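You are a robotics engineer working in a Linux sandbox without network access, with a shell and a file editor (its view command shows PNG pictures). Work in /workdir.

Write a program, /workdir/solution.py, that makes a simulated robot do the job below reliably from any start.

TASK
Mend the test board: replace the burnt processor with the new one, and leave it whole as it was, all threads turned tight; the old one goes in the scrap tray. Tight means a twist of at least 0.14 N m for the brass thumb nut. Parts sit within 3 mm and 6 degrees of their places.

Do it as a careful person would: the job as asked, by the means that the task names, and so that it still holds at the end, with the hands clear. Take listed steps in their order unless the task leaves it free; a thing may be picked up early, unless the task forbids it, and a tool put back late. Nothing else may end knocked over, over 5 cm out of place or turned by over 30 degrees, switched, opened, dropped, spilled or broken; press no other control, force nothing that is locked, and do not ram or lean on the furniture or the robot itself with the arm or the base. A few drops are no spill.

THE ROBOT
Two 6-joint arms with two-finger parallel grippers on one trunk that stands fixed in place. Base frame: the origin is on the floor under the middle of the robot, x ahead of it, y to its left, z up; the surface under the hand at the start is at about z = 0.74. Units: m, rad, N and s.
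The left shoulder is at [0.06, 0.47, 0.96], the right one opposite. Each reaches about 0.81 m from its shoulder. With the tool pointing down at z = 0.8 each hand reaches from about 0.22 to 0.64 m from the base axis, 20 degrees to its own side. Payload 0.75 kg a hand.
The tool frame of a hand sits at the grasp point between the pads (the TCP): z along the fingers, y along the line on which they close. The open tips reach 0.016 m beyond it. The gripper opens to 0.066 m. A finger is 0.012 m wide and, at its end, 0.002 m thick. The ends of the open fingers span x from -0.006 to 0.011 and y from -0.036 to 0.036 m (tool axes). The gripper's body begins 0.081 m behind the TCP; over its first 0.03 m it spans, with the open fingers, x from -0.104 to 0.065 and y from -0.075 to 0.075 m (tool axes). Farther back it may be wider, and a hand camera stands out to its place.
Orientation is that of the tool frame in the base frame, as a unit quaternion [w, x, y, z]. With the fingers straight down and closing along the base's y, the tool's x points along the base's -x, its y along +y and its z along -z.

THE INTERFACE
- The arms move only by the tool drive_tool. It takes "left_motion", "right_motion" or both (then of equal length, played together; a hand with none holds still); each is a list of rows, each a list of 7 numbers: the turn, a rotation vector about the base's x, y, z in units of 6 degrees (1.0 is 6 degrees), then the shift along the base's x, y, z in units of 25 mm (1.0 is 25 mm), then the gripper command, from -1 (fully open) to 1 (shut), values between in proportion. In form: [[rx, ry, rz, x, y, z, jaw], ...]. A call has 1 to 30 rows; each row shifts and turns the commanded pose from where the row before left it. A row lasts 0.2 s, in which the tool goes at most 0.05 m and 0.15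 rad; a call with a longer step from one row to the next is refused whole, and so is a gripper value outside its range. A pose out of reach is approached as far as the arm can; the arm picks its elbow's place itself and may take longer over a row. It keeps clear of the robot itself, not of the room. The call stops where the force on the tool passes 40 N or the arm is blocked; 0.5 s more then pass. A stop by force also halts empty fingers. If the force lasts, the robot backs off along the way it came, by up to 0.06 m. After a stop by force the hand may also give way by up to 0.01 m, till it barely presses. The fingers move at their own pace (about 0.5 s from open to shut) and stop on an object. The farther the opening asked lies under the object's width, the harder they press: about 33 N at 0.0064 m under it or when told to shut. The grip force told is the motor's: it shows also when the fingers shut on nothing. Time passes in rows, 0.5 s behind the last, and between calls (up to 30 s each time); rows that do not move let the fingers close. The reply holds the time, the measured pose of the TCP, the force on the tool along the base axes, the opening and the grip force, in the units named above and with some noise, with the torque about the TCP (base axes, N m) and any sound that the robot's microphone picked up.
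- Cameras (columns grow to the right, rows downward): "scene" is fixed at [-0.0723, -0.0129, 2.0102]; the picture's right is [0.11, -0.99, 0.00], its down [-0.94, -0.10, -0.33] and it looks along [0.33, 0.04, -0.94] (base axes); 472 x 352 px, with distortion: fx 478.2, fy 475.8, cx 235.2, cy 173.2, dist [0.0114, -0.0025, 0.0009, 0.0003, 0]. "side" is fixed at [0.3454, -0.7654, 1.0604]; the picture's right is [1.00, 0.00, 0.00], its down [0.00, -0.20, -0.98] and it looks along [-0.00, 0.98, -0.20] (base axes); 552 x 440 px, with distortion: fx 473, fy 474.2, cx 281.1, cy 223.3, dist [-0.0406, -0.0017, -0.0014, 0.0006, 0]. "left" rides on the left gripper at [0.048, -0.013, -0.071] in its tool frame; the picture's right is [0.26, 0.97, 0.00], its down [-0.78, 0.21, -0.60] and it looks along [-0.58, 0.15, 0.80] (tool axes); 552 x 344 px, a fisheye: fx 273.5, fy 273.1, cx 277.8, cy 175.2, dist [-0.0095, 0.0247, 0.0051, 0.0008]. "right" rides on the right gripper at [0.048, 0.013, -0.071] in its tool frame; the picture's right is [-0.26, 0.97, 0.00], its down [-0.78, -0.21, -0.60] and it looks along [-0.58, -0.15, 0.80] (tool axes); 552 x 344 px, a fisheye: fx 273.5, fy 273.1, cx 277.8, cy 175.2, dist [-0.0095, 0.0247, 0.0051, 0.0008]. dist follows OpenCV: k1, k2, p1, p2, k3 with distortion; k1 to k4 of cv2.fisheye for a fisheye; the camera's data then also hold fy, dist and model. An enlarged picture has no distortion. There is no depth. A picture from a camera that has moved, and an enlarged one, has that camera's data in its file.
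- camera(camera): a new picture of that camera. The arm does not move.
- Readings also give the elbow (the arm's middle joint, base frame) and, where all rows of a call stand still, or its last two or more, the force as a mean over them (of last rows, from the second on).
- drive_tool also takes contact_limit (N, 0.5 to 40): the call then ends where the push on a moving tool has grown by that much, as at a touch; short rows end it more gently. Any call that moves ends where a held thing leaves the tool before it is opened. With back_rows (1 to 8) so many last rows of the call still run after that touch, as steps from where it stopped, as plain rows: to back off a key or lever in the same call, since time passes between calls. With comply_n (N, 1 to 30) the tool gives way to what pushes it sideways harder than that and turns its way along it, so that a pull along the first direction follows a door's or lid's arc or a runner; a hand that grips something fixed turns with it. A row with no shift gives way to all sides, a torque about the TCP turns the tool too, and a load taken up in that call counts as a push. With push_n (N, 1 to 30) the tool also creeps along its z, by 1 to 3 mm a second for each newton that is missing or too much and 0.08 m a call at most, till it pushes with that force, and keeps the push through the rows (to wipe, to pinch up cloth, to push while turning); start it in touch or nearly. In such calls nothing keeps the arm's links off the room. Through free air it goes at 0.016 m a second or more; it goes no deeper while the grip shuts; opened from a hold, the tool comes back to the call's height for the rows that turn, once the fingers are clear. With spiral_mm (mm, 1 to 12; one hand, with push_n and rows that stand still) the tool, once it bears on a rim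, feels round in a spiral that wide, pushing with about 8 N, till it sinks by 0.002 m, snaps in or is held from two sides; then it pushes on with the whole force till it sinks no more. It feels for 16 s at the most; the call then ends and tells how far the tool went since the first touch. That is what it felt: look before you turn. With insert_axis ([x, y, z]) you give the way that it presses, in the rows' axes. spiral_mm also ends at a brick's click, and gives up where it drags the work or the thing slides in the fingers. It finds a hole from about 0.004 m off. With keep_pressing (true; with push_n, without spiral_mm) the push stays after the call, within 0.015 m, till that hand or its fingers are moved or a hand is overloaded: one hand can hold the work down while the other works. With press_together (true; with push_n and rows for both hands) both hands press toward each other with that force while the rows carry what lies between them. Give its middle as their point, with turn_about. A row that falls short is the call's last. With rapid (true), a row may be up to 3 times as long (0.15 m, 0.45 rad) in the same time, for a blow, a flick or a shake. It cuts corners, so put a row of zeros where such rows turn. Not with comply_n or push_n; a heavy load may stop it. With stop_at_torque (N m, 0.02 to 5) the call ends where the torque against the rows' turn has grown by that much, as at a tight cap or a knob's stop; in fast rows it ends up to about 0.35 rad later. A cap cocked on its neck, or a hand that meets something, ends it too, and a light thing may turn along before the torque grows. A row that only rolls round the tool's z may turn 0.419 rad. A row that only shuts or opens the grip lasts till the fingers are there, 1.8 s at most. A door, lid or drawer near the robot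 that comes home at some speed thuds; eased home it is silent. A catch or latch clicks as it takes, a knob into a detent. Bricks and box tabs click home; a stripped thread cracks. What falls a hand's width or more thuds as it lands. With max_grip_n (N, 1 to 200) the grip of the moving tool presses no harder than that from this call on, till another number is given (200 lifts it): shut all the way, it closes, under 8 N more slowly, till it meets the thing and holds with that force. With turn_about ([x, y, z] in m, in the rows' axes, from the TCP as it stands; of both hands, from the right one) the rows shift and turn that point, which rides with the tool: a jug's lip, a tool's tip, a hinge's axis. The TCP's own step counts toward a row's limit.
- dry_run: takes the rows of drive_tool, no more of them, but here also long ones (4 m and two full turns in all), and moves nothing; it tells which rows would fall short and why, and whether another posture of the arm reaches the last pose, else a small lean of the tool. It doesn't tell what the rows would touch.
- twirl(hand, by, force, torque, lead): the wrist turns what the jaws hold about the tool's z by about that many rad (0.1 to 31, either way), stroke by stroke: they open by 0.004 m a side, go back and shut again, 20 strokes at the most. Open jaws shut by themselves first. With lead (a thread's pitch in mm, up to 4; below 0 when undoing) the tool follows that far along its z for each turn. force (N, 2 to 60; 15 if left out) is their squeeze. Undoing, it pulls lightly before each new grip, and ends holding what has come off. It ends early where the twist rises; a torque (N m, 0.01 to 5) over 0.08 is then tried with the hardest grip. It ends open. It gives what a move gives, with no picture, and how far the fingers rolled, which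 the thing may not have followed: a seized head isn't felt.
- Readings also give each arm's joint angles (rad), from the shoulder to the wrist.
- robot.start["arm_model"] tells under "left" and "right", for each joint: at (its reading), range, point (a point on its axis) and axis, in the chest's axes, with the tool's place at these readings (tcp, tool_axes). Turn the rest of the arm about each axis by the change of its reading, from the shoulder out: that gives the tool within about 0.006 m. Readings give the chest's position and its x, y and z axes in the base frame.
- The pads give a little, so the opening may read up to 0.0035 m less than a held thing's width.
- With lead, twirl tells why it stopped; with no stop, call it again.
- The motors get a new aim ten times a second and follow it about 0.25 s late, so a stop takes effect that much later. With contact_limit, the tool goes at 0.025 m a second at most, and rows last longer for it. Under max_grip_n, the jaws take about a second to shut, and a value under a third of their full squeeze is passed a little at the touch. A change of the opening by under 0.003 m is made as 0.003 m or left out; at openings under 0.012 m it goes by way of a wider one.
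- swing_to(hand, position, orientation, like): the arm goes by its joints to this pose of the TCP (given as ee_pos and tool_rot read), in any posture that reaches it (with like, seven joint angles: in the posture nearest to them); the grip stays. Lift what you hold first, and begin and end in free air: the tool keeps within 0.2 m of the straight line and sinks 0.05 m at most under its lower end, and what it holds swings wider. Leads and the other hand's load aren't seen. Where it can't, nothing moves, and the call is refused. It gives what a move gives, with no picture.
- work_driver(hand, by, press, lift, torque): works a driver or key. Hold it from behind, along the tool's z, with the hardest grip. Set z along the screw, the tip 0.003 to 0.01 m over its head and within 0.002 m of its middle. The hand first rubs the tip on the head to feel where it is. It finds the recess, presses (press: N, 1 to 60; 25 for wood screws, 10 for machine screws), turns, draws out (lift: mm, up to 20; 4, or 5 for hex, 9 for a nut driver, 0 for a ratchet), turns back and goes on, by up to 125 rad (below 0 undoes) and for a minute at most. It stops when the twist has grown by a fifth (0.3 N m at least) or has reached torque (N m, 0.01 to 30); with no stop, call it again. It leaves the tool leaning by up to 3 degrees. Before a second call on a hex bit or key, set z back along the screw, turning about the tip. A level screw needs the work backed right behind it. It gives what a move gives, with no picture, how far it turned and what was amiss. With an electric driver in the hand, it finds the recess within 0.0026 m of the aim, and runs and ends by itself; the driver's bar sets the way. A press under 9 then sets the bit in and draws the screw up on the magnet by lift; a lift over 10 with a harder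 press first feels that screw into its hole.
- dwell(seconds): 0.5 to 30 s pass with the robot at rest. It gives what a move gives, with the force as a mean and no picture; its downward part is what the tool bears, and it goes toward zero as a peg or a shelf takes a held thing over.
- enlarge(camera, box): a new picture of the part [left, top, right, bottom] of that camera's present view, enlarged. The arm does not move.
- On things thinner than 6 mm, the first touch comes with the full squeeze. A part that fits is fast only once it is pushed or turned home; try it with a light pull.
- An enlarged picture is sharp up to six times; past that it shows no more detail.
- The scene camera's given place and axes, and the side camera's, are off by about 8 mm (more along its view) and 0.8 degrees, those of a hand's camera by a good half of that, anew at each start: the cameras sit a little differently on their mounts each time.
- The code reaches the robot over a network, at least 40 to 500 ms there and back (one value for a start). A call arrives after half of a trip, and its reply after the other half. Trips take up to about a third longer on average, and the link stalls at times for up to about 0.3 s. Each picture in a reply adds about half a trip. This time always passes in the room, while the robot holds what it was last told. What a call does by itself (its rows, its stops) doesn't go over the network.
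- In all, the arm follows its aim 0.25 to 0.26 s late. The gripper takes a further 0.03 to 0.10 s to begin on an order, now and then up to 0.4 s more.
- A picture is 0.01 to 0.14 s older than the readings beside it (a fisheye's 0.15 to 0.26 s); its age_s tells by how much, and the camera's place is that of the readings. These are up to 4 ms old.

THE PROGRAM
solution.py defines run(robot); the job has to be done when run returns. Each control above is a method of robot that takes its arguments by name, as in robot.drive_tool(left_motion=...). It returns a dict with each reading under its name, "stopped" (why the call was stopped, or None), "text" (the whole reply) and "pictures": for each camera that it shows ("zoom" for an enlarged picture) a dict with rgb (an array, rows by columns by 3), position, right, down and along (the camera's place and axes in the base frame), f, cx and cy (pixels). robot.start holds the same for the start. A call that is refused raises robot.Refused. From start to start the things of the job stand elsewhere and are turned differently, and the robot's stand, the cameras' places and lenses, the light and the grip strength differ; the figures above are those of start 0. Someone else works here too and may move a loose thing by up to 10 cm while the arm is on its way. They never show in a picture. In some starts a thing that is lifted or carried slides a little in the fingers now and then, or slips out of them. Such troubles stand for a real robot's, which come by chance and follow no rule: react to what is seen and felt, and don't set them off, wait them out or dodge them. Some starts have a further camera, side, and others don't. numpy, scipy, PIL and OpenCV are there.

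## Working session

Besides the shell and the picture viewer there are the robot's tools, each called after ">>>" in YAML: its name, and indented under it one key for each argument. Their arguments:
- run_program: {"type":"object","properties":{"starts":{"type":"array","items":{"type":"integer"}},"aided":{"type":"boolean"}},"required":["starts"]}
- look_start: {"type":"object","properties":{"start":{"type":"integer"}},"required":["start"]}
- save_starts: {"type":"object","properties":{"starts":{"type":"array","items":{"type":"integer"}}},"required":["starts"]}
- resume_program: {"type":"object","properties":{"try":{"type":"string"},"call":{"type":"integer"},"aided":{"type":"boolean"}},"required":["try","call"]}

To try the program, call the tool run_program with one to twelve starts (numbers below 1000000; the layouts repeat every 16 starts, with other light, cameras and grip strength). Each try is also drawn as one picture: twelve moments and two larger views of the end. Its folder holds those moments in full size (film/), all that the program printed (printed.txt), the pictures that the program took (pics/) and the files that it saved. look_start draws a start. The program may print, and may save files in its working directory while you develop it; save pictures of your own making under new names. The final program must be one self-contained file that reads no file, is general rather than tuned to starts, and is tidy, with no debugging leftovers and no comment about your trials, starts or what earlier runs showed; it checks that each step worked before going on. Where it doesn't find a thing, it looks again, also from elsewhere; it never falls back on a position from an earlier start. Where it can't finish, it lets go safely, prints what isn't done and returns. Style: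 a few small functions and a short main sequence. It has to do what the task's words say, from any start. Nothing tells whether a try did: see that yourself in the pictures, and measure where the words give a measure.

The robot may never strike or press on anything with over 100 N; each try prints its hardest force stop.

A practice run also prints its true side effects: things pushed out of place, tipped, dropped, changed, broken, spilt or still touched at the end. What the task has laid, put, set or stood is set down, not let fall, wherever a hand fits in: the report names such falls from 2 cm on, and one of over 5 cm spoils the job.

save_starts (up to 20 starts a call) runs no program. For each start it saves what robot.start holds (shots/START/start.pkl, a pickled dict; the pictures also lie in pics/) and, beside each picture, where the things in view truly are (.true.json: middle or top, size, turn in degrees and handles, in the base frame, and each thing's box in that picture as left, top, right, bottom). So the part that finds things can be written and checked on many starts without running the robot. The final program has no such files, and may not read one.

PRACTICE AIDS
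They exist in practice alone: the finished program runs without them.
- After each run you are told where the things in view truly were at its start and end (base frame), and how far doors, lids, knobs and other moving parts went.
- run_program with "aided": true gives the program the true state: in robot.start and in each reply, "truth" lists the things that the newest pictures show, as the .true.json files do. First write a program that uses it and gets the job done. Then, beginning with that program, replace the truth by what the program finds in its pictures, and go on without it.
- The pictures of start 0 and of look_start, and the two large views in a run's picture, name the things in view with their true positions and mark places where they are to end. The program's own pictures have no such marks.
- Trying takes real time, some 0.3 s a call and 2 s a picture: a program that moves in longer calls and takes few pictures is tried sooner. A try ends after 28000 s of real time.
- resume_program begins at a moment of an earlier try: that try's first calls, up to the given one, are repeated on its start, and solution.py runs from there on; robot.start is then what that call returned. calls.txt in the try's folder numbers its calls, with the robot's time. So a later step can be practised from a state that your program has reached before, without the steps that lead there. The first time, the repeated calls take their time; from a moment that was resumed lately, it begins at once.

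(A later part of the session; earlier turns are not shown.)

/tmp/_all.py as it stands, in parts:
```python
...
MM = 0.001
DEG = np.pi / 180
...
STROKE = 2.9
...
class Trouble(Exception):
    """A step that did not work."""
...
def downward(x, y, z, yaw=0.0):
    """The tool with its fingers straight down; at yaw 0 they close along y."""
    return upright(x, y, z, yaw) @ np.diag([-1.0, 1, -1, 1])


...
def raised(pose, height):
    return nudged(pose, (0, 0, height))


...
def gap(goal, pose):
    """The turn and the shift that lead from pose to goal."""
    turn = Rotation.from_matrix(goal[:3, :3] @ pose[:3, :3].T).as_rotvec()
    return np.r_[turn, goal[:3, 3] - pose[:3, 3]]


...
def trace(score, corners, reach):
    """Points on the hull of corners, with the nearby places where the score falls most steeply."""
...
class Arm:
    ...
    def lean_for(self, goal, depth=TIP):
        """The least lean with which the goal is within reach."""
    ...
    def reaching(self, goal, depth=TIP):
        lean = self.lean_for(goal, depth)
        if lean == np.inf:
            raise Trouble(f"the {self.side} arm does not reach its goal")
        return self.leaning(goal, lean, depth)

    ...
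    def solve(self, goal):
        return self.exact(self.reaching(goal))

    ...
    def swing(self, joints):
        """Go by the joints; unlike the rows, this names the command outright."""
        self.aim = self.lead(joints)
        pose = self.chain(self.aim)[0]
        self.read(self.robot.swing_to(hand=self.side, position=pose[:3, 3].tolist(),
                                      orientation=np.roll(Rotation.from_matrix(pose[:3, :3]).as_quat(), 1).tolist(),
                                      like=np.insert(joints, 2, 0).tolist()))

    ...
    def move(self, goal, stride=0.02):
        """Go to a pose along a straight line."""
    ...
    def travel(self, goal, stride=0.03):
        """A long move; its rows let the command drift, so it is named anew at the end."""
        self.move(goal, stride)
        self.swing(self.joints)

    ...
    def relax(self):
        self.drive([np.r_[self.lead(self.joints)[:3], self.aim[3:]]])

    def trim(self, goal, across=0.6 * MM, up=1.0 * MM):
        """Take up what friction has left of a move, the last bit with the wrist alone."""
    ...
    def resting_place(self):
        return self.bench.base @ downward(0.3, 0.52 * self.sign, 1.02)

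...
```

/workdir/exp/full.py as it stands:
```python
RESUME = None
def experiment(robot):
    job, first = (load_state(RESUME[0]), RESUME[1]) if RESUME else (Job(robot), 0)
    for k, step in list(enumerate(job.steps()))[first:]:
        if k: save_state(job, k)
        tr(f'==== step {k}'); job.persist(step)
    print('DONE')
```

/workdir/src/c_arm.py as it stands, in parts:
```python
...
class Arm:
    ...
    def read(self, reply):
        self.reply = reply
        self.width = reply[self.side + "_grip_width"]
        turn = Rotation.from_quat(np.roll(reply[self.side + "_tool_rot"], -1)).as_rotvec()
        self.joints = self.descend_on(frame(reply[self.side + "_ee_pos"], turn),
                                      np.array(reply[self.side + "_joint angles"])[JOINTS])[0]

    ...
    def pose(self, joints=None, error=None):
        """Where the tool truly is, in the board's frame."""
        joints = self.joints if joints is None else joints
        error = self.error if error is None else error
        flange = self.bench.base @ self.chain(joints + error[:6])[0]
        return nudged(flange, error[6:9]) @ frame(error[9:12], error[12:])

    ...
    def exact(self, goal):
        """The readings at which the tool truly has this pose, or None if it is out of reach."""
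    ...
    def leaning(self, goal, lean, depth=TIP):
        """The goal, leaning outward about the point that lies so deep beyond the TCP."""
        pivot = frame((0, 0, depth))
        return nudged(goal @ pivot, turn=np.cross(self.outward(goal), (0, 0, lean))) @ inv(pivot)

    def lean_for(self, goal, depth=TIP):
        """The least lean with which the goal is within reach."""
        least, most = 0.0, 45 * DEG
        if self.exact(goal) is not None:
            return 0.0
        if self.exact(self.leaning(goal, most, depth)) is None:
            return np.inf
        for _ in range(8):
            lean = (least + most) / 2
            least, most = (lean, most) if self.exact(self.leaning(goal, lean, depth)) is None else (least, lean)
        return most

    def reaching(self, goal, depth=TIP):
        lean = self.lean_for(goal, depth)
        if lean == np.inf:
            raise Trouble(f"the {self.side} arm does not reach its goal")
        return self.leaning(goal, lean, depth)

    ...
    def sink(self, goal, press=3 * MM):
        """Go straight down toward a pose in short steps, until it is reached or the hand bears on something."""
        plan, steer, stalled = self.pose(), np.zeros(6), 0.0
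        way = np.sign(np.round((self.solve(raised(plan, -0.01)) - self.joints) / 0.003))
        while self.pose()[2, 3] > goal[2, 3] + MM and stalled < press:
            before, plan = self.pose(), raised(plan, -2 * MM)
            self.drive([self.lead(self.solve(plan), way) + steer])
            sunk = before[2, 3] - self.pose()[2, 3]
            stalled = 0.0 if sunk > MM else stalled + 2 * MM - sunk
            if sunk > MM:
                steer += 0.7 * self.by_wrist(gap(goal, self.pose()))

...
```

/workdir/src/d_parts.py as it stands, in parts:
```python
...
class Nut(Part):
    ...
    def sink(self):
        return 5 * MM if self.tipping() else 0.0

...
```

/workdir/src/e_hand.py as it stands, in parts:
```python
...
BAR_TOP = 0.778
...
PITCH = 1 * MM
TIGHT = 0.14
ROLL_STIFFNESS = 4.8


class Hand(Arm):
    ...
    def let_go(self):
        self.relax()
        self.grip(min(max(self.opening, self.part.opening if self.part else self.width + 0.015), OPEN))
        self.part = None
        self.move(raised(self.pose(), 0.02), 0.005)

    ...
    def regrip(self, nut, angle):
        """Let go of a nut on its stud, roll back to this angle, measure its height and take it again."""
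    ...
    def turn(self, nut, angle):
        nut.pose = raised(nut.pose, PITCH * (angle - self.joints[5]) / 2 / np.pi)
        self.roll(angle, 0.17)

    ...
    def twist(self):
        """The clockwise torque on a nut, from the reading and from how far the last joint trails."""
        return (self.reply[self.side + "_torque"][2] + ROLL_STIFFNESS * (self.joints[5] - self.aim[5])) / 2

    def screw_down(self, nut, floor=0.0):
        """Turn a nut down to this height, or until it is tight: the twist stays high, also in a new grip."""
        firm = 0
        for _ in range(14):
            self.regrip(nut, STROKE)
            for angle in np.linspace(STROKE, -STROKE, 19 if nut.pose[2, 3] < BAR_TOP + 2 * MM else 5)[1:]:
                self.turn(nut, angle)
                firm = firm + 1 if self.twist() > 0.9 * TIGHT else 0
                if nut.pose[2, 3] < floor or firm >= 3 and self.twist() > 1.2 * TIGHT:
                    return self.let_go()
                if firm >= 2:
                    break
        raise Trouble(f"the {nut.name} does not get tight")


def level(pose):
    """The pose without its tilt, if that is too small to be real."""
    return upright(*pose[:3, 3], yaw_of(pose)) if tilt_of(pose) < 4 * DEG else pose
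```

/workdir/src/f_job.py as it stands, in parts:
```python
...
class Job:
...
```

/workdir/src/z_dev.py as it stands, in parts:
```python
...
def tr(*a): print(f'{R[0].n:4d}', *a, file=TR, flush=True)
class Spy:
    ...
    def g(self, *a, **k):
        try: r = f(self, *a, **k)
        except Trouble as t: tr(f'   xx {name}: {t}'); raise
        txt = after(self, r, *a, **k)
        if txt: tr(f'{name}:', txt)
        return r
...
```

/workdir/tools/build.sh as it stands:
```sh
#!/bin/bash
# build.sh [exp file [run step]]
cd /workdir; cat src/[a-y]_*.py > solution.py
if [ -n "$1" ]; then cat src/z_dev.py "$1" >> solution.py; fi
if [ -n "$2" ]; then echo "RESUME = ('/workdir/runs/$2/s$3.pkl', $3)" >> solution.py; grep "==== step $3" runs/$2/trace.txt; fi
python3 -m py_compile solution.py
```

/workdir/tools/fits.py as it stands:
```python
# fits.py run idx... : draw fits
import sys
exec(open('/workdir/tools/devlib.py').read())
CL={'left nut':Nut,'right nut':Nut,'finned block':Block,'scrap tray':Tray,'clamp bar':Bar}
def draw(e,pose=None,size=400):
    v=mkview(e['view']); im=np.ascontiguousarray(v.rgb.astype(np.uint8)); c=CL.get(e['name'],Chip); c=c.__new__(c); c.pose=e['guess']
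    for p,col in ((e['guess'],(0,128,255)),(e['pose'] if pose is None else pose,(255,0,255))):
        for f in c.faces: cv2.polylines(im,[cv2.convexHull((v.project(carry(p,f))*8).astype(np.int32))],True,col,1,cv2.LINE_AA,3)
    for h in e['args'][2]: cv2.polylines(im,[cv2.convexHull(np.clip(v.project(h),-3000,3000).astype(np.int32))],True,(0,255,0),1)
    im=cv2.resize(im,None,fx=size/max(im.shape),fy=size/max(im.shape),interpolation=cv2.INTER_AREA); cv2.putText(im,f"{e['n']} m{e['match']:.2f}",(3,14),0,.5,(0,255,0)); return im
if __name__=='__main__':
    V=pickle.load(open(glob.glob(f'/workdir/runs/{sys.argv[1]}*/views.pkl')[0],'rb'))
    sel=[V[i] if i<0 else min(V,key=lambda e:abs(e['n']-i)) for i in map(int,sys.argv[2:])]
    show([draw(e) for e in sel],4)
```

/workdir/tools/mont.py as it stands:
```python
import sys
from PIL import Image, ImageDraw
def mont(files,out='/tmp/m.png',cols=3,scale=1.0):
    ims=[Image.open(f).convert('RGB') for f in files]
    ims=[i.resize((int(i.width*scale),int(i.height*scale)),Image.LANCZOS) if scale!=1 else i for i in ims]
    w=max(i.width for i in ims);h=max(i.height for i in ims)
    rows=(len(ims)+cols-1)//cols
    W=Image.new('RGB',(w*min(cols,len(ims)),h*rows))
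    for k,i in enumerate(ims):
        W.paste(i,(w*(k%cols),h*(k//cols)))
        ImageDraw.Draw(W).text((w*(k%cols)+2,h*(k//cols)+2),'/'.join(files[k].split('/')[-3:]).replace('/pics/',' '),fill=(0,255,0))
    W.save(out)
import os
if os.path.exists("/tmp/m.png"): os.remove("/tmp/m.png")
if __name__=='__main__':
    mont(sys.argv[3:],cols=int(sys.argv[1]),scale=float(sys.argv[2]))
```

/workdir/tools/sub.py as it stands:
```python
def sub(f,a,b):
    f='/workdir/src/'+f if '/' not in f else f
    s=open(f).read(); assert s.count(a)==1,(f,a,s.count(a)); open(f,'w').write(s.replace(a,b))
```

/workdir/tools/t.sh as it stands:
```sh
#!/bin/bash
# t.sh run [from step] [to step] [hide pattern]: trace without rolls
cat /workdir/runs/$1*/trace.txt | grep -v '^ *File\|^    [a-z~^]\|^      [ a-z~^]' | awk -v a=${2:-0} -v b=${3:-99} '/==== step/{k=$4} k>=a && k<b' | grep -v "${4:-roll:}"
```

```bash
cd /workdir && tools/t.sh 039 9 99 'fit:\|regrip\|lower' | cut -c1-200
```

```text
 814 ==== step 9
 836 sink: -0.6,0.8,16.0 -1.3,1.3,12.1 0.2,0.3,9.6 0.8,-0.3,8.2 -0.1,-0.3,5.1 -0.3,0.2,3.2 -0.8,0.4,1.2 0.8,-0.5,-0.6 F2.2
 848 close_on: l [ -0.5 -59.9  65.4] y120.5 t179.8 F[-2.1  3.  -0.2] w20.1 g33.2
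 849 roll: q2.58 lag 4 T0.0 z65.3 w20.1
 850 roll: q2.27 lag 10 T0.05 z65.3 w20.1
 851 roll: q1.94 lag 7 T0.08 z65.2 w20.1
 852 roll: q1.62 lag 12 T0.04 z65.1 w20.1
 853 roll: q1.30 lag 11 T0.07 z65.1 w20.1
 854 roll: q0.98 lag 14 T0.05 z65.1 w20.1
 855 roll: q0.66 lag 11 T0.12 z65.0 w20.1
 856 roll: q0.34 lag 18 T0.1 z65.3 w20.1
 857 roll: q0.02 lag 20 T0.11 z65.3 w20.1
 858 roll: q-0.30 lag 23 T0.2 z65.2 w20.1
 859 roll: q-0.62 lag 26 T0.22 z65.1 w20.1
 873 close_on: l [ -0.8 -59.1  63.7] y120.5 t179.9 F[ 5.8 -5.9 -0.5] w20.1 g33.3
 874 roll: q2.61 lag 30 T0.23 z63.7 w20.1
 879 ==== step 10
 903 sink: -0.6,0.2,16.1 -1.1,0.6,12.0 -1.1,0.7,10.2 1.3,-1.2,9.1 0.3,-0.5,6.0 -0.0,-0.0,5.2 -0.3,0.0,3.2 -0.0,-0.2,1.6 0.2,0.0,-0.3 F4.2
 915 close_on: l [-0.3 59.3 66.6] y129.9 t179.2 F[ 3.2 -2.7  0. ] w20.5 g32.9
 916 roll: q2.61 lag 29 T0.21 z66.6 w20.1
 917 roll: q2.28 lag 28 T0.21 z66.6 w20.1
 931 close_on: l [ 0.3 59.2 67.8] y130.0 t179.2 F[-2.7  2.7  0.3] w20.1 g33.3
 932 roll: q2.61 lag 33 T0.23 z67.8 w20.1
 937 ==== step 11
 954 sink: 0.1,-0.1,14.3 -1.4,0.7,11.4 0.0,-0.0,7.7 0.5,-0.5,7.5 1.2,-1.0,6.9 F4.1
 954 #### RECOVER something is in the way at the right nut
 980 sink: 0.5,-1.1,14.8 -0.2,-0.6,12.8 -0.3,-0.1,11.9 -0.4,-0.2,10.0 -0.3,0.1,8.3 -0.2,1.3,3.8 0.2,0.8,2.4 0.6,0.4,1.9 0.7,0.1,-0.0 F3.4
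 990 close_on: l [ -0.3 -59.9  64.1] y120.6 t179.8 F[ 6.  -6.6 -0.2] w20.5 g32.6
 991 roll: q2.62 lag 40 T0.33 z64.1 w20.1
 992 roll: q2.30 lag 40 T0.38 z64.2 w20.1
1005 close_on: l [ -0.5 -59.2  64.5] y120.4 t179.9 F[ 1.  -0.3  0.6] w20.1 g33.0
1006 roll: q2.62 lag 46 T0.34 z64.4 w20.1
1011 ==== step 12
```

```bash
cd /workdir && python3 - <<'E'
import re,numpy as np
D=[]
for r in ('032','035','036','039'):
    import glob
    for l in open(glob.glob(f'runs/{r}*/trace.txt')[0]):
        m=re.search(r'roll: q\S+ lag (\S+) T(\S+)',l)
        if m: D.append((int(r),float(m[1]),float(m[2])))
D=np.array(D)
for r in (32,35,36,39):
    d=D[D[:,0]==r]
    if len(d)>3: p=np.polyfit(d[:,1]/1000,d[:,2],1); print(r,len(d),p,np.std(d[:,2]-np.polyval(p,d[:,1]/1000)),d[:,1].max(),d[:,2].max())
exec(open('/workdir/tools/sub.py').read())
sub('c_arm.py','''        plan, steer, stalled = self.pose(), np.zeros(6), 0.0
''','''        plan, steer, lags = self.pose(), np.zeros(6), [0.0, 0.0]
''')
sub('c_arm.py','''MM and stalled < press:''','''MM and lags[-1] - np.median(lags) < press:''')
sub('c_arm.py','''            sunk = before[2, 3] - self.pose()[2, 3]
            stalled = 0.0 if sunk > MM else stalled + 2 * MM - sunk
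            if sunk > MM:
''','''            lags.append(self.pose()[2, 3] - plan[2, 3])
            if self.pose()[2, 3] < before[2, 3] - MM:
''')
sub('e_hand.py','''TIGHT = 0.14
ROLL_STIFFNESS = 4.8
''','''SNUG, TIGHT = 0.2, 0.3  # motor torques; the joint's friction takes up to a third of them
ROLL_STIFFNESS = 7.0
''')
s=open('src/e_hand.py').read()
a=s.index('    def screw_down(self'); b=s.index('def level(')
s=s[:a]+'''    def screw_down(self, nut, floor=0.0):
        """Turn a nut down to this height, or until it is tight or the fingers keep slipping round it."""
        snug = 0
        for _ in range(16):
            self.regrip(nut, STROKE)
            for angle in np.linspace(STROKE, -STROKE, 19 if nut.pose[2, 3] < BAR_TOP + 2 * MM else 5)[1:]:
                self.turn(nut, angle)
                snug = snug + 1 if self.twist() > SNUG else 0
                if nut.pose[2, 3] < floor or snug >= (3 if self.twist() > TIGHT else 10):
                    return self.let_go()
                if snug and snug % 2 == 0:
                    break
        raise Trouble(f"the {nut.name} does not get tight")


'''+s[b:]
open('src/e_hand.py','w').write(s)
E
tools/build.sh exp/full.py
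```

```text
32 122 [1.36049956 0.04175056] 0.06821857050733199 41.0 0.32
36 165 [ 8.51047965 -0.023004  ] 0.03945768810713976 48.0 0.38
39 93 [ 7.4267     -0.00815336] 0.03438492812954478 46.0 0.38
```

>>> run_program:
  starts: [1,6,10,12]
  aided: true

```text
start 1: the program ran to its end; ended at 1535 s after 1269 calls; force stops 0; side effects: none; picture: runs/040_start1/film.png
truly, at the start (base frame, m): new processor middle [0.31, 0.062, 0.755], turned -91.0 degrees; finned aluminium block middle [0.412, 0.212, 0.78], turned -90.0 degrees; black clamp bar middle [0.412, 0.212, 0.773], turned -90.0 degrees; brass thumb nut middle [0.412, 0.272, 0.788], turned -90.0 degrees; brass thumb nut middle [0.412, 0.152, 0.788], turned -90.0 degrees; rig scrap top [0.424, 0.036, 0.744], turned 24.0 degrees; pink chip rest middle [0.31, 0.062, 0.746], turned -91.0 degrees; scrap tray middle [0.424, 0.036, 0.751], turned 24.0 degrees; disk caddy middle [0.387, -0.163, 0.745], turned -87.0 degrees; black blower middle [0.267, -0.165, 0.745], turned -98.0 degrees; pink chip rest middle [0.262, 0.417, 0.746], turned -90.0 degrees; copper heat pipe middle [0.497, -0.258, 0.753], turned -90.0 degrees; swab tube middle [0.315, 0.607, 0.781], turned -90.0 degrees; test board leaflet middle [0.655, 0.116, 0.873], turned -88.0 degrees; pink cooler rest middle [0.497, -0.26, 0.748], turned -90.0 degrees; blue main board middle [0.327, -0.31, 0.748], turned -88.0 degrees
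truly, at the end (base frame, m): new processor middle [0.412, 0.212, 0.761], turned -90.0 degrees; finned aluminium block middle [0.412, 0.212, 0.78], turned -90.0 degrees; black clamp bar middle [0.413, 0.212, 0.773], turned -90.0 degrees; brass thumb nut middle [0.412, 0.272, 0.789], turned 32.0 degrees; brass thumb nut middle [0.412, 0.152, 0.788], turned -45.0 degrees; burnt processor middle [0.419, 0.042, 0.746], turned -66.0 degrees; rig scrap top [0.424, 0.036, 0.744], turned 24.0 degrees; swab tube middle [0.315, 0.607, 0.781], turned -90.0 degrees; pink chip rest middle [0.262, 0.417, 0.746], turned -90.0 degrees; green swab lid middle [0.315, 0.663, 0.748], turned -90.0 degrees; yellow dusting brush middle [0.315, 0.72, 0.785], turned -90.0 degrees; blue main board middle [0.327, -0.31, 0.748], turned -88.0 degrees; orange spray cap middle [0.315, 0.775, 0.752], turned -90.0 degrees; blue spray bottle middle [0.315, 0.835, 0.793], turned -90.0 degrees; white cleaning caddy middle [0.5, 0.74, 0.754], turned -90.0 degrees; pink cooler rest middle [0.497, -0.26, 0.748], turned -90.0 degrees
Trouble: the right nut is not as it should be
Trouble: the left hand is held back
DONE

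start 6: the program ran to its end; ended at 88 s after 68 calls; force stops 1, the hardest at 40 N; side effects: none; picture: runs/040_start6/film.png
truly, at the start (base frame, m): new processor middle [0.311, -0.234, 0.755], turned -104.0 degrees; finned aluminium block middle [0.462, -0.038, 0.78], turned -90.0 degrees; black clamp bar middle [0.462, -0.038, 0.773], turned -90.0 degrees; brass thumb nut middle [0.462, 0.022, 0.788], turned -90.0 degrees; brass thumb nut middle [0.462, -0.098, 0.788], turned -90.0 degrees; rig scrap top [0.457, -0.213, 0.744], turned -103.0 degrees; pink chip rest middle [0.312, 0.167, 0.746], turned -90.0 degrees; pink chip rest middle [0.311, -0.234, 0.746], turned -104.0 degrees; black blower middle [0.317, -0.415, 0.745], turned -98.0 degrees; scrap tray middle [0.457, -0.213, 0.751], turned -103.0 degrees; disk caddy middle [0.437, -0.413, 0.745], turned -87.0 degrees; swab tube middle [0.365, 0.357, 0.781], turned -90.0 degrees; copper heat pipe middle [0.547, -0.508, 0.753], turned -90.0 degrees; blue main board middle [0.377, -0.56, 0.748], turned -88.0 degrees; pink cooler rest middle [0.547, -0.51, 0.748], turned -90.0 degrees; green swab lid middle [0.365, 0.413, 0.748], turned -90.0 degrees
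truly, at the end (base frame, m): new processor middle [0.311, -0.234, 0.755], turned -104.0 degrees; finned aluminium block middle [0.462, -0.038, 0.78], turned -90.0 degrees; black clamp bar middle [0.462, -0.038, 0.773], turned -90.0 degrees; brass thumb nut middle [0.462, 0.022, 0.788], turned -90.0 degrees; brass thumb nut middle [0.462, -0.098, 0.788], turned -90.0 degrees; rig scrap top [0.457, -0.213, 0.744], turned -103.0 degrees; scrap tray middle [0.457, -0.213, 0.751], turned -103.0 degrees; pink chip rest middle [0.312, 0.167, 0.746], turned -90.0 degrees; blue main board middle [0.377, -0.56, 0.748], turned -88.0 degrees; black blower middle [0.317, -0.415, 0.745], turned -98.0 degrees; test board leaflet middle [0.742, -0.147, 0.873], turned -92.0 degrees; pink chip rest middle [0.311, -0.234, 0.746], turned -104.0 degrees; disk caddy middle [0.437, -0.413, 0.745], turned -87.0 degrees; copper heat pipe middle [0.547, -0.508, 0.753], turned -90.0 degrees; pink cooler rest middle [0.547, -0.51, 0.748], turned -90.0 degrees; swab tube middle [0.365, 0.357, 0.781], turned -90.0 degrees
Trouble: the left hand is held back
Trouble: the left hand is held back
FAILED Trouble('stopped in row 1 (left hand): the force on the tool passed its limit at 40 N (the readings are from after the stop); the commanded pose is now the measured one')

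start 10: the program ran to its end; ended at 365 s after 289 calls; force stops 0; side effects: none; picture: runs/040_start10/film.png
truly, at the start (base frame, m): new processor middle [0.315, -0.034, 0.755], turned -96.0 degrees; finned aluminium block middle [0.462, 0.062, 0.78], turned -90.0 degrees; black clamp bar middle [0.462, 0.062, 0.773], turned -90.0 degrees; brass thumb nut middle [0.462, 0.122, 0.788], turned -90.0 degrees; brass thumb nut middle [0.462, 0.002, 0.788], turned -90.0 degrees; rig scrap top [0.487, -0.138, 0.744], turned -90.0 degrees; scrap tray middle [0.487, -0.138, 0.751], turned -90.0 degrees; pink chip rest middle [0.315, -0.034, 0.746], turned -96.0 degrees; disk caddy middle [0.437, -0.313, 0.745], turned -87.0 degrees; black blower middle [0.317, -0.315, 0.745], turned -98.0 degrees; copper heat pipe middle [0.547, -0.408, 0.753], turned -90.0 degrees; pink chip rest middle [0.312, 0.267, 0.746], turned -90.0 degrees; pink cooler rest middle [0.547, -0.41, 0.748], turned -90.0 degrees; blue main board middle [0.377, -0.46, 0.748], turned -88.0 degrees; swab tube middle [0.365, 0.457, 0.781], turned -90.0 degrees; left lid hinge middle [0.647, -0.445, 0.766], turned -95.0 degrees
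truly, at the end (base frame, m): new processor middle [0.315, -0.034, 0.755], turned -96.0 degrees; finned aluminium block middle [0.462, 0.062, 0.78], turned -90.0 degrees; black clamp bar middle [0.462, 0.062, 0.774], turned -90.0 degrees; brass thumb nut middle [0.343, 0.2, 0.75], turned 57.0 degrees; brass thumb nut middle [0.462, 0.002, 0.788], turned -90.0 degrees; rig scrap top [0.487, -0.138, 0.744], turned -90.0 degrees; scrap tray middle [0.487, -0.138, 0.751], turned -90.0 degrees; pink chip rest middle [0.315, -0.034, 0.746], turned -96.0 degrees; yellow dusting brush middle [0.365, 0.57, 0.785], turned -90.0 degrees; swab tube middle [0.365, 0.457, 0.781], turned -90.0 degrees; test board leaflet middle [0.72, 0.113, 0.873], turned -90.0 degrees; green swab lid middle [0.365, 0.513, 0.748], turned -90.0 degrees; orange spray cap middle [0.365, 0.625, 0.752], turned -90.0 degrees; blue spray bottle middle [0.365, 0.685, 0.793], turned -90.0 degrees; pink chip rest middle [0.312, 0.267, 0.746], turned -90.0 degrees; disk caddy middle [0.437, -0.313, 0.745], turned -87.0 degrees
Trouble: the right nut is not as it should be
Trouble: the right arm does not reach its goal
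Trouble: the right arm does not reach its goal
Trouble: the right arm does not reach its goal
Trouble: the right arm does not reach its goal
Trouble: the right arm does not reach its goal
FAILED Trouble('the right arm does not reach its goal')

start 12: the program ran to its end; ended at 1256 s after 759 calls; force stops 0; side effects: none; picture: runs/040_start12/film.png
truly, at the start (base frame, m): new processor middle [0.323, -0.138, 0.755], turned -119.0 degrees; finned aluminium block middle [0.412, 0.112, 0.78], turned -90.0 degrees; black clamp bar middle [0.412, 0.112, 0.773], turned -90.0 degrees; brass thumb nut middle [0.412, 0.172, 0.788], turned -90.0 degrees; brass thumb nut middle [0.412, 0.052, 0.788], turned -90.0 degrees; rig scrap top [0.437, -0.088, 0.744], turned -90.0 degrees; pink chip rest middle [0.323, -0.138, 0.746], turned -119.0 degrees; pink chip rest middle [0.262, 0.317, 0.746], turned -90.0 degrees; scrap tray middle [0.437, -0.088, 0.751], turned -90.0 degrees; black blower middle [0.267, -0.265, 0.745], turned -98.0 degrees; disk caddy middle [0.387, -0.263, 0.745], turned -87.0 degrees; swab tube middle [0.315, 0.507, 0.781], turned -90.0 degrees
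truly, at the end (base frame, m): new processor middle [0.323, -0.138, 0.755], turned -119.0 degrees; finned aluminium block middle [0.415, 0.305, 0.757], turned -90.0 degrees; black clamp bar middle [0.415, 0.305, 0.75], turned -90.0 degrees; brass thumb nut middle [0.294, 0.25, 0.75], turned 63.0 degrees; brass thumb nut middle [0.255, 0.249, 0.75], turned 72.0 degrees; burnt processor middle [0.412, 0.112, 0.761], turned -90.0 degrees; rig scrap top [0.437, -0.088, 0.744], turned -90.0 degrees; disk caddy middle [0.387, -0.263, 0.745], turned -87.0 degrees; copper heat pipe middle [0.497, -0.358, 0.753], turned -90.0 degrees; pink cooler rest middle [0.497, -0.36, 0.748], turned -90.0 degrees; black blower middle [0.267, -0.265, 0.745], turned -98.0 degrees; swab tube middle [0.315, 0.507, 0.781], turned -90.0 degrees; blue main board middle [0.327, -0.41, 0.748], turned -88.0 degrees; yellow dusting brush middle [0.315, 0.62, 0.785], turned -90.0 degrees; pink chip rest middle [0.323, -0.138, 0.746], turned -119.0 degrees; green swab lid middle [0.315, 0.563, 0.748], turned -90.0 degrees
Trouble: the burnt processor is nowhere to be seen
Trouble: the burnt processor is nowhere to be seen
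Trouble: the burnt processor is nowhere to be seen
Trouble: the burnt processor is nowhere to be seen
Trouble: the burnt processor is nowhere to be seen
Trouble: the burnt processor is nowhere to be seen
FAILED Trouble('the burnt processor is nowhere to be seen')
```

```bash
cd /workdir; cat > tools/x.sh <<'E'
#!/bin/bash
# x.sh run_start [lines before]: trace round each trouble
grep -v '^ *File\|^    [a-z~^]\|^      [ a-z~^]' /workdir/runs/$1/trace.txt | grep -v "roll:" | grep -B${2:-5} "RECOVER\|Traceback" | cut -c1-${3:-190}
E
chmod +x tools/x.sh; tools/x.sh 040_start1 5; echo; echo START6; tools/t.sh 040_start6 | cut -c1-200; echo START10; tools/x.sh 040_start10 4 | head -24
```

```text
 710 find: right nut [-140.1  104.     0. ] y-0.3 t0.0 T:(0,60,38 y208 t0) (-141,103,0 y167 t0)
 711 find: right nut [-140.1  104.2    0. ] y-0.3 t0.0 T:(0,60,38 y208 t0) (-141,103,0 y167 t0)
 712 set_aside: right nut [-140.5   61.5    0. ] y-0.0 t0.0
 717 fit: right nut [-141.6  103.4    0.3] y0.2 t0.5 d[-2.1 -0.4  0.3] m0.97 T:(0,60,38 y208 t0) (-141,103,0 y167 t0)
 722 fit: right nut [-141.6  103.4    0.3] y0.2 t0.0 d[0. 0. 0.] m0.00 T:(0,60,38 y208 t0) (-178,147,0 y98 t180)
 722 #### RECOVER the right nut is not as it should be
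--
 750    !! [drive_tool] None left hand out of reach, approached as far as the arm can=row 1 (row 1: the arm would meet the robot's body; short by 0.001 m and 0.14 rad)
 751    !! [drive_tool] None left hand out of reach, approached as far as the arm can=row 1 (row 1: the arm would meet the robot's body; short by 0.001 m and 0.14 rad)
 752    !! [drive_tool] None left hand out of reach, approached as far as the arm can=row 1 (row 1: the arm would meet the robot's body; short by 0.002 m and 0.14 rad)
 753    !! [drive_tool] None left hand out of reach, approached as far as the arm can=row 1 (row 1: the arm would meet the robot's body; short by 0.001 m and 0.14 rad)
 753    xx trim: the left hand is held back
 753 #### RECOVER the left hand is held back

START6
   0 ==== step 0
  10 find: new processor [-149.6 -198.6    0. ] y-14.3 t0.0 T:(-151,-196,13 y-14 t0)
  12 find: scrap tray [  -4.2 -175.7    0. ] y77.5 t0.0 T:(-5,-175,0 y-13 t0)
  13 set_aside: finned block [-161.5   84.     0. ] y-0.0 t0.0
  13 ==== step 1
  14 find: left nut [ 1.  61.1 38. ] y-0.0 t0.0 T:(0,60,38 y0 t0) (0,-60,38 y0 t0)
  15 set_aside: left nut [-97.  148.5   0. ] y-0.0 t0.0
  31 calibrate: left [ 0.7  0.5 -0.  -3.2  1.9 -1.1] [  1.  -21.6   0.2  -0.4   0.4   0. ]
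  37 fit: left nut [-0.4 59.7 38.3] y1.2 t0.2 d[ 0.3 -1.2  0.3] m0.85 T:(0,60,38 y0 t0) (0,-60,38 y0 t0)
  42 fit: left nut [ 0.2 59.6 39.8] y0.8 t0.1 d[ 0.7 -0.1  1.5] m0.85 T:(0,60,38 y0 t0) (0,-60,38 y0 t0)
  44    xx trim: the left hand is held back
  44 #### RECOVER the left hand is held back
  51 find: left nut [ 0.5 61.1 39.8] y0.8 t0.0 T:(0,60,38 y0 t0) (0,-60,38 y0 t0)
  52 set_aside: left nut [-97.  148.5   0. ] y-0.0 t0.0
  57 fit: left nut [-0.  59.8 38.2] y0.7 t0.3 d[-0.3 -0.9 -1.6] m0.86 T:(0,60,38 y0 t0) (0,-60,38 y0 t0)
  62 fit: left nut [-0.7 60.4 35.7] y0.5 t0.1 d[-0.7  0.7 -2.4] m0.91 T:(0,60,38 y0 t0) (0,-60,38 y0 t0)
  67    xx trim: the left hand is held back
  67 #### RECOVER the left hand is held back
  68    !! [drive_tool] stopped in row 1 (left hand): the force on the tool passed its limit at 40 N (the readings
  68    xx drive: stopped in row 1 (left hand): the force on the tool passed its limit at 40 N (the readings are from after the stop); the commanded pose is now the measured one
  68 Traceback (most recent call last):
<run_path>.Trouble: the left hand is held back

During handling of the above exception, another exception occurred:

Traceback (most recent call last):
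<run_path>.Trouble: stopped in row 1 (left hand): the force on the tool passed its limit at 40 N (the readings are from after the stop); the commanded pose is now the measured one

START10
 183 set_aside: right nut [-115.  -157.5    0. ] y-0.0 t0.0
 198 calibrate: right [ 0.2 -0.1  0.2 -2.6  0.9  0.4] [-11.6  -2.1   0.2   0.1   0.3  -0. ]
 203 fit: right nut [  1.6 -57.   51.8] y0.2 t0.9 d[ 4.2  0.2 13.8] m0.79 T:(-119,138,0 y147 t0) (0,-60,38 y0 t0)
 208 fit: right nut [  1.9 -59.   51. ] y1.3 t0.2 d[ 0.3 -2.  -0.9] m0.18 T:(-119,138,0 y147 t0) (0,-60,38 y0 t0)
 208 #### RECOVER the right nut is not as it should be
 215 find: right nut [ -2.6 -60.   51.8] y0.2 t0.0 T:(-119,138,0 y147 t0) (0,-60,38 y0 t0)
 216 set_aside: right nut [-115.  -157.5    0. ] y-0.0 t0.0
 221 fit: right nut [  1.4 -58.7  44.6] y-0.1 t0.5 d[-1.8  0.3 -7.2] m0.80 T:(-119,138,0 y147 t0) (0,-60,38 y0 t0)
 223 #### RECOVER the right arm does not reach its goal
 230 find: right nut [ -0.4 -59.9  44.6] y-0.1 t0.0 T:(-119,138,0 y147 t0) (0,-60,38 y0 t0)
 231 set_aside: right nut [-115.  -157.5    0. ] y-0.0 t0.0
 236 fit: right nut [  0.6 -59.9  45.6] y0.4 t0.6 d[ 0.9 -0.2  1. ] m0.81 T:(-119,138,0 y147 t0) (0,-60,38 y0 t0)
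 238 #### RECOVER the right arm does not reach its goal
 245 find: right nut [ -0.6 -59.9  45.6] y0.4 t0.0 T:(-119,138,0 y147 t0) (0,-60,38 y0 t0)
 246 set_aside: right nut [-115.  -157.5    0. ] y-0.0 t0.0
 251 fit: right nut [ -0.2 -60.8  38.3] y0.5 t0.6 d[-2.2 -0.3 -7.3] m0.81 T:(-119,138,0 y147 t0) (0,-60,38 y0 t0)
 253 #### RECOVER the right arm does not reach its goal
--
 261 set_aside: right nut [-115.  -157.5    0. ] y-0.0 t0.0
 266 fit: right nut [  2.2 -57.5  50.7] y0.7 t0.7 d[ 3.   1.3 12.4] m0.79 T:(-119,138,0 y147 t0) (0,-60,38 y0 t0)
 271 fit: right nut [  0.7 -60.4  39.6] y0.6 t0.8 d[ -1.5  -3.  -11.1] m0.82 T:(-119,138,0 y147 t0) (0,-60,38 y0 t0)
 271    xx trim: the right arm does not reach its goal
 271 #### RECOVER the right arm does not reach its goal
 279 find: right nut [  1.3 -59.8  39.6] y0.6 t0.0 T:(-119,138,0 y147 t0) (0,-60,38 y0 t0)
```

```bash
cd /workdir && cat > tools/l.py <<'E'
import sys,pickle,numpy as np
np.set_printoptions(precision=3,suppress=True,linewidth=200)
L=pickle.load(open(f'/workdir/runs/{sys.argv[1]}/log.pkl','rb')); s=sys.argv[2]
for n,name,kw,r in L:
    if int(sys.argv[3])<=n<=int(sys.argv[4]) and s+'_ee_pos' in r:
        rows=np.array(kw.get(s+'_motion',[[0]*7]))
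        print(n,name[:5],len(rows),np.round(rows[:,:6].sum(0)*[6,6,6,25,25,25],1),r[s+'_ee_pos'],r[s+'_force'],np.array(r[s+'_joint angles'])[[0,1,3,4,5,6]],r[s+'_grip_width'])
E
python3 tools/l.py 040_start6 left 32 68; python3 tools/fits.py 040_start6 37 42 57 62; cp /tmp/m.png /tmp/a.png;  python3 tools/fits.py 040_start10 203 208 221 271; cp /tmp/m.png /tmp/b.png; python3 tools/mont.py 1 1 /tmp/a.png /tmp/b.png
```

```text
32 drive 30 [  -0.3  -14.3 -169.1   43.6  -14.   -42.6] [0.4386, 0.0213, 0.8802] [-14.0, 15.7, -1.7] [ 0.85   0.942  0.656  0.056  1.496 -1.499] 0.0359
33 drive 14 [  0.2  -7.8 -79.   20.   -7.3 -15.9] [0.4588, 0.0155, 0.8598] [4.0, -4.4, 0.7] [ 0.833  1.119  0.379  0.056  1.597 -2.899] 0.0359
34 swing 1 [0 0 0 0 0 0] [0.4593, 0.0151, 0.8654] [-10.7, 12.0, -1.1] [ 0.833  1.112  0.374  0.056  1.6   -2.899] 0.0359
38 drive 1 [  0.7   0.4   0.1   2.5   0.2 -31. ] [0.4606, 0.0138, 0.8418] [2.5, -2.3, 4.3] [ 0.833  1.136  0.405  0.056  1.548 -2.902] 0.0359
39 swing 1 [0 0 0 0 0 0] [0.4608, 0.0141, 0.8428] [-8.1, 8.3, -1.4] [ 0.831  1.138  0.398  0.056  1.557 -2.902] 0.0359
40 drive 2 [  1.2   0.7   0.4  -1.1   0.6 -28.2] [0.462, 0.0135, 0.8251] [1.4, -1.2, 4.1] [ 0.833  1.161  0.41   0.052  1.524 -2.897] 0.0359
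43 drive 1 [-1.6 -1.6 -0.4  2.  -3.4 26. ] [0.4619, 0.0136, 0.8304] [-0.3, 1.2, -3.7] [ 0.833  1.154  0.41   0.051  1.531 -2.899] 0.0359
44 drive 1 [ 0.   0.   0.2  2.7 -0.3 -8.1] [0.4672, 0.0077, 0.8515] [-19.8, 20.7, 4.2] [ 0.833  1.14   0.37   0.051  1.538 -2.899] 0.0359
45 drive 1 [-2.4 -2.2  0.   6.3 -6.9 22. ] [0.4745, 0.0001, 0.8855] [-22.6, 24.7, 8.0] [ 0.833  1.115  0.309  0.051  1.545 -2.901] 0.0359
46 drive 1 [0. 0. 0. 0. 0. 0.] [0.4755, -0.0003, 0.889] [-20.2, 23.2, 9.2] [ 0.833  1.117  0.297  0.049  1.548 -2.901] 0.051
47 drive 6 [-3.  -2.5  0.1  2.4 -2.2 46.3] [0.4747, 0.0006, 0.9069] [-11.3, 12.7, -1.5] [ 0.831  1.03   0.412  0.049  1.492 -2.899] 0.051
48 swing 1 [0 0 0 0 0 0] [0.4749, 0.0005, 0.9103] [-8.0, 8.7, -2.8] [ 0.831  1.035  0.389  0.049  1.508 -2.899] 0.051
49 drive 28 [ -15.1   25.7  213.6 -166.6  538.9  108.6] [0.3063, 0.5354, 1.0231] [2.1, 1.0, -5.8] [-0.3   -0.372  2.072  0.051  1.388 -0.276] 0.051
50 swing 1 [0 0 0 0 0 0] [0.3064, 0.5353, 1.0236] [5.7, 2.0, 3.4] [-0.3   -0.374  2.072  0.052  1.388 -0.272] 0.051
53 drive 28 [   6.4  -11.8 -215.6  153.3 -524.9 -154.6] [0.4622, 0.0136, 0.865] [-11.7, 12.5, -1.0] [ 0.831  1.105  0.391  0.056  1.573 -2.902] 0.0359
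54 swing 1 [0 0 0 0 0 0] [0.4607, 0.0149, 0.8545] [12.1, -13.1, -2.9] [ 0.831  1.136  0.361  0.054  1.593 -2.902] 0.0359
58 drive 1 [  0.1  -0.3   0.1  -0.1  -2.9 -11.9] [0.4626, 0.0117, 0.8498] [10.3, -9.5, -1.0] [ 0.833  1.14   0.374  0.052  1.564 -2.901] 0.0359
59 swing 1 [0 0 0 0 0 0] [0.4616, 0.0116, 0.8458] [-0.6, 0.1, -2.1] [ 0.834  1.129  0.405  0.052  1.541 -2.901] 0.0359
60 drive 3 [  1.7   1.4   0.3  -1.4   4.7 -38.6] [0.4584, 0.0173, 0.8092] [-6.2, 7.5, -0.6] [ 0.831  1.152  0.483  0.052  1.48  -2.901] 0.0359
63 drive 1 [-2.1 -1.4 -0.1 -0.2 -6.  28.3] [0.461, 0.0147, 0.8304] [-0.5, -0.3, -4.3] [ 0.831  1.126  0.464  0.054  1.499 -2.899] 0.0359
64 drive 1 [  2.3   1.7  -0.2  -3.6   5.2 -32.1] [0.4607, 0.015, 0.8175] [-11.4, 13.2, -0.3] [ 0.833  1.159  0.44   0.051  1.504 -2.901] 0.0359
65 drive 1 [-1.8 -1.3 -0.2  2.6 -4.2 22.7] [0.4619, 0.0141, 0.8205] [0.8, -1.1, -5.1] [ 0.833  1.155  0.44   0.051  1.501 -2.901] 0.0359
66 drive 1 [-0.3 -0.1  0.2  0.2 -0.5  1.5] [0.4621, 0.013, 0.8256] [-2.3, 4.0, -4.5] [ 0.833  1.152  0.428  0.051  1.51  -2.901] 0.0359
67 drive 1 [-0.6 -0.5  0.2  5.3 -2.6 -5.3] [0.4671, 0.0067, 0.8367] [-6.9, 7.2, 3.9] [ 0.833  1.152  0.394  0.054  1.503 -2.901] 0.0359
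68 drive 1 [-1.5 -1.4 -0.   4.3 -5.1 11.6] [0.4768, -0.0029, 0.8868] [-8.2, 9.2, 1.3] [ 0.833  1.115  0.307  0.052  1.529 -2.901] 0.0359
```

View /tmp/m.png

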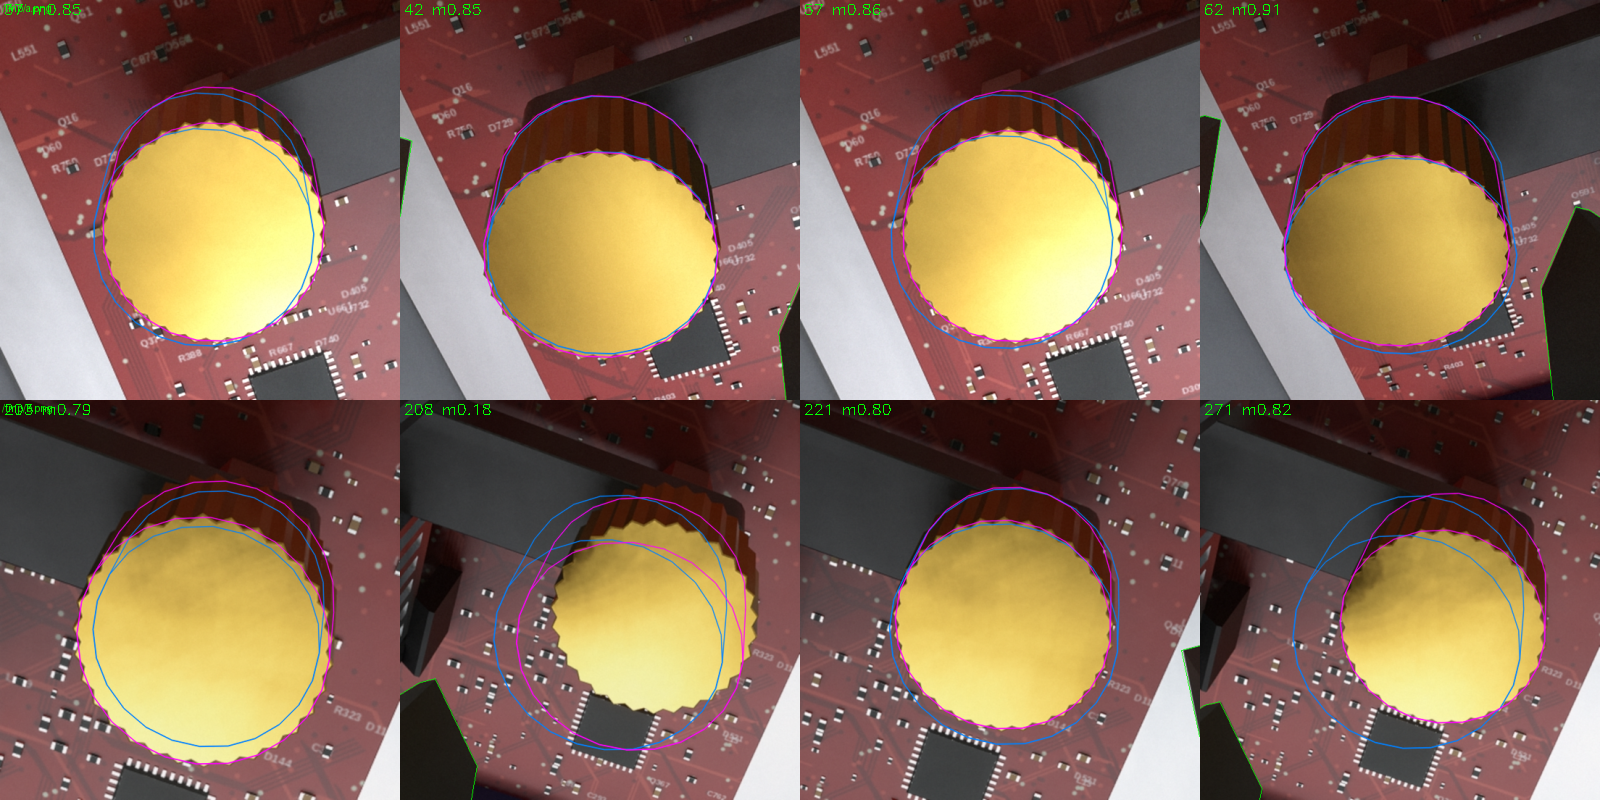

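```bash
cd /workdir && cat > exp/stretch.py <<'E'
def experiment(robot):
    job = Job(robot); h = job.hands[0]; g = job.hands[1]; g.swing(g.solve(g.resting_place()))
    def rep(tag, goal):
        m = gap(h.pose(), h.reaching(goal)); q = h.joints; a = h.aim.copy()
        h.read(robot.dwell(seconds=1.0))
        tr(f'{tag:6s} miss {m[3:]/MM} lag {(a-q)[[1,2,4]]*1000} drift {(h.joints-q)[[1,2,4]]*1000} F{np.array(h.reply["left_force"])}')
    for bend in (0.75, 0.62, 0.52, 0.42):
        h.limits[2, 0] = bend
        goal = downward(0.46, 0.0, 0.90, 2.0)
        h.swing(h.solve(goal)); tr('BEND', bend, h.lean_for(goal) / DEG, h.joints * 100); rep('swing', goal)
        try:
            for k in range(2):
                h.travel(raised(goal, -0.02)); rep('travel', raised(goal, -0.02))
                h.move(raised(goal, -0.04), 0.008); rep('move', raised(goal, -0.04))
                h.trim(raised(goal, -0.037)); rep('trim', raised(goal, -0.037))
                h.sink(raised(goal, -0.055)); rep('sink', raised(goal, -0.055))
                h.relax(); rep('relax', raised(goal, -0.055))
                h.move(goal, 0.008); rep('up', goal)
        except Trouble as t: tr(t)
E
tools/build.sh exp/stretch.py
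```

```text
(no output)
```

>>> run_program:
  starts: [6]
  aided: true

```text
start 6: the program ran to its end; ended at 30 s after 21 calls; force stops 0; side effects: none; picture: runs/041_start6/film.png
truly, at the start (base frame, m): new processor middle [0.311, -0.234, 0.755], turned -104.0 degrees; finned aluminium block middle [0.462, -0.038, 0.78], turned -90.0 degrees; black clamp bar middle [0.462, -0.038, 0.773], turned -90.0 degrees; brass thumb nut middle [0.462, 0.022, 0.788], turned -90.0 degrees; brass thumb nut middle [0.462, -0.098, 0.788], turned -90.0 degrees; rig scrap top [0.457, -0.213, 0.744], turned -103.0 degrees; pink chip rest middle [0.312, 0.167, 0.746], turned -90.0 degrees; pink chip rest middle [0.311, -0.234, 0.746], turned -104.0 degrees; black blower middle [0.317, -0.415, 0.745], turned -98.0 degrees; scrap tray middle [0.457, -0.213, 0.751], turned -103.0 degrees; disk caddy middle [0.437, -0.413, 0.745], turned -87.0 degrees; swab tube middle [0.365, 0.357, 0.781], turned -90.0 degrees; copper heat pipe middle [0.547, -0.508, 0.753], turned -90.0 degrees; blue main board middle [0.377, -0.56, 0.748], turned -88.0 degrees; pink cooler rest middle [0.547, -0.51, 0.748], turned -90.0 degrees; green swab lid middle [0.365, 0.413, 0.748], turned -90.0 degrees
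truly, at the end (base frame, m): new processor middle [0.311, -0.234, 0.755], turned -104.0 degrees; finned aluminium block middle [0.462, -0.038, 0.78], turned -90.0 degrees; black clamp bar middle [0.462, -0.038, 0.773], turned -90.0 degrees; brass thumb nut middle [0.462, 0.022, 0.788], turned -90.0 degrees; brass thumb nut middle [0.462, -0.098, 0.788], turned -90.0 degrees; rig scrap top [0.457, -0.213, 0.744], turned -103.0 degrees; pink chip rest middle [0.312, 0.167, 0.746], turned -90.0 degrees; scrap tray middle [0.457, -0.213, 0.751], turned -103.0 degrees; blue main board middle [0.377, -0.56, 0.748], turned -88.0 degrees; black blower middle [0.317, -0.415, 0.745], turned -98.0 degrees; pink chip rest middle [0.311, -0.234, 0.746], turned -104.0 degrees; test board leaflet middle [0.742, -0.147, 0.873], turned -92.0 degrees; disk caddy middle [0.437, -0.413, 0.745], turned -87.0 degrees; copper heat pipe middle [0.547, -0.508, 0.753], turned -90.0 degrees; swab tube middle [0.365, 0.357, 0.781], turned -90.0 degrees; pink cooler rest middle [0.547, -0.51, 0.748], turned -90.0 degrees
```

```bash
cd /workdir && cut -c1-150 runs/041*/trace.txt | grep -v "sink:" | sed 's/  */ /g'
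```

```text
 2 BEND 0.75 13.535156249999998 [ 86.8 84.7 76.7 0.1 128.6 285.5]
 3 swing miss [-2.4 0.1 7.5] lag [ -6.7 -15.8 -3.7] drift [ 0.8 -1.9 -2.8] F[-11.8 13.4 -2.2]
 6 travel miss [-1. -1.2 -0.5] lag [-26.3 -1.8 -1. ] drift [1.6 1.8 0.6] F[ 10.6 -13.3 0.5]
 6 the left arm does not reach its goal
 7 BEND 0.62 10.8984375 [ 86.7 90.6 64.9 0.1 138.1 286.2]
 8 swing miss [-1.2 -0.4 7.8] lag [ 1.1 -31.6 14.6] drift [ 7.8 -15.4 11.4] F[-13.9 15.8 -2.7]
 11 travel miss [ 0.5 0.1 -2.3] lag [-26.4 -2.7 -1.5] drift [-3. 6. -4.3] F[ 7.7 -8. 1.8]
 11 the left arm does not reach its goal
 12 BEND 0.52 9.4921875 [ 86.6 95.5 55.2 -0.4 145.5 286.5]
 13 swing miss [0.2 0.5 7.7] lag [ -1.9 -26.2 10.1] drift [ 2.8 -6.5 3.7] F[-13.7 15.3 -2. ]
 16 travel miss [ 0.2 -0.8 2.1] lag [-26.5 -6.4 -0.1] drift [ 0. -0.4 0.4] F[ 4.7 -5.5 0.4]
 16 the left arm does not reach its goal
 17 BEND 0.42 8.26171875 [ 86.5 101.1 44.2 0.1 153.3 286.6]
 18 swing miss [-0.3 -0.1 7. ] lag [ -4.1 -24.4 8.4] drift [ 11.3 -24.5 13.2] F[-11.9 13.7 -1. ]
 21 travel miss [-1.1 0.6 -7.4] lag [-13.1 -14. 4.3] drift [ 1.3 -3. 1.6] F[-8.8 10.2 -1.1]
 21 the left arm does not reach its goal
```

```bash
cd /workdir && python3 - <<'E'
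exec(open('/workdir/tools/sub.py').read())
s=open('src/c_arm.py').read()
a=s.index('        least, most = 0.0, 45 * DEG'); b=s.index('    def reaching(')
s=s[:a]+'''        def reaches(lean):
            return self.exact(self.leaning(goal, lean, depth)) is not None

        most = next(filter(reaches, np.radians([0, 1, 4, 8, 14, 20, 28, 36, 45])), np.inf)
        least = most / 2 if most > 4 * DEG else 0.0
        while 0.05 * DEG < most - least < np.inf:
            lean = (least + most) / 2
            least, most = (least, lean) if reaches(lean) else (lean, most)
        return most

'''+s[b:]
s=s.replace("most = next(filter(reaches, np.radians([0, 1, 4, 8, 14, 20, 28, 36, 45])), np.inf)\n        least = most / 2 if most > 4 * DEG else 0.0\n        while 0.05 * DEG < most - least < np.inf:",
"least, most = 0.0, next(filter(reaches, np.radians([0, 1, 4, 10, 20, 30, 40])), np.inf)\n        while 0.05 * DEG < most - least < np.inf:")
open('src/c_arm.py','w').write(s)
E
tools/build.sh exp/stretch.py
```

```text
(no output)
```

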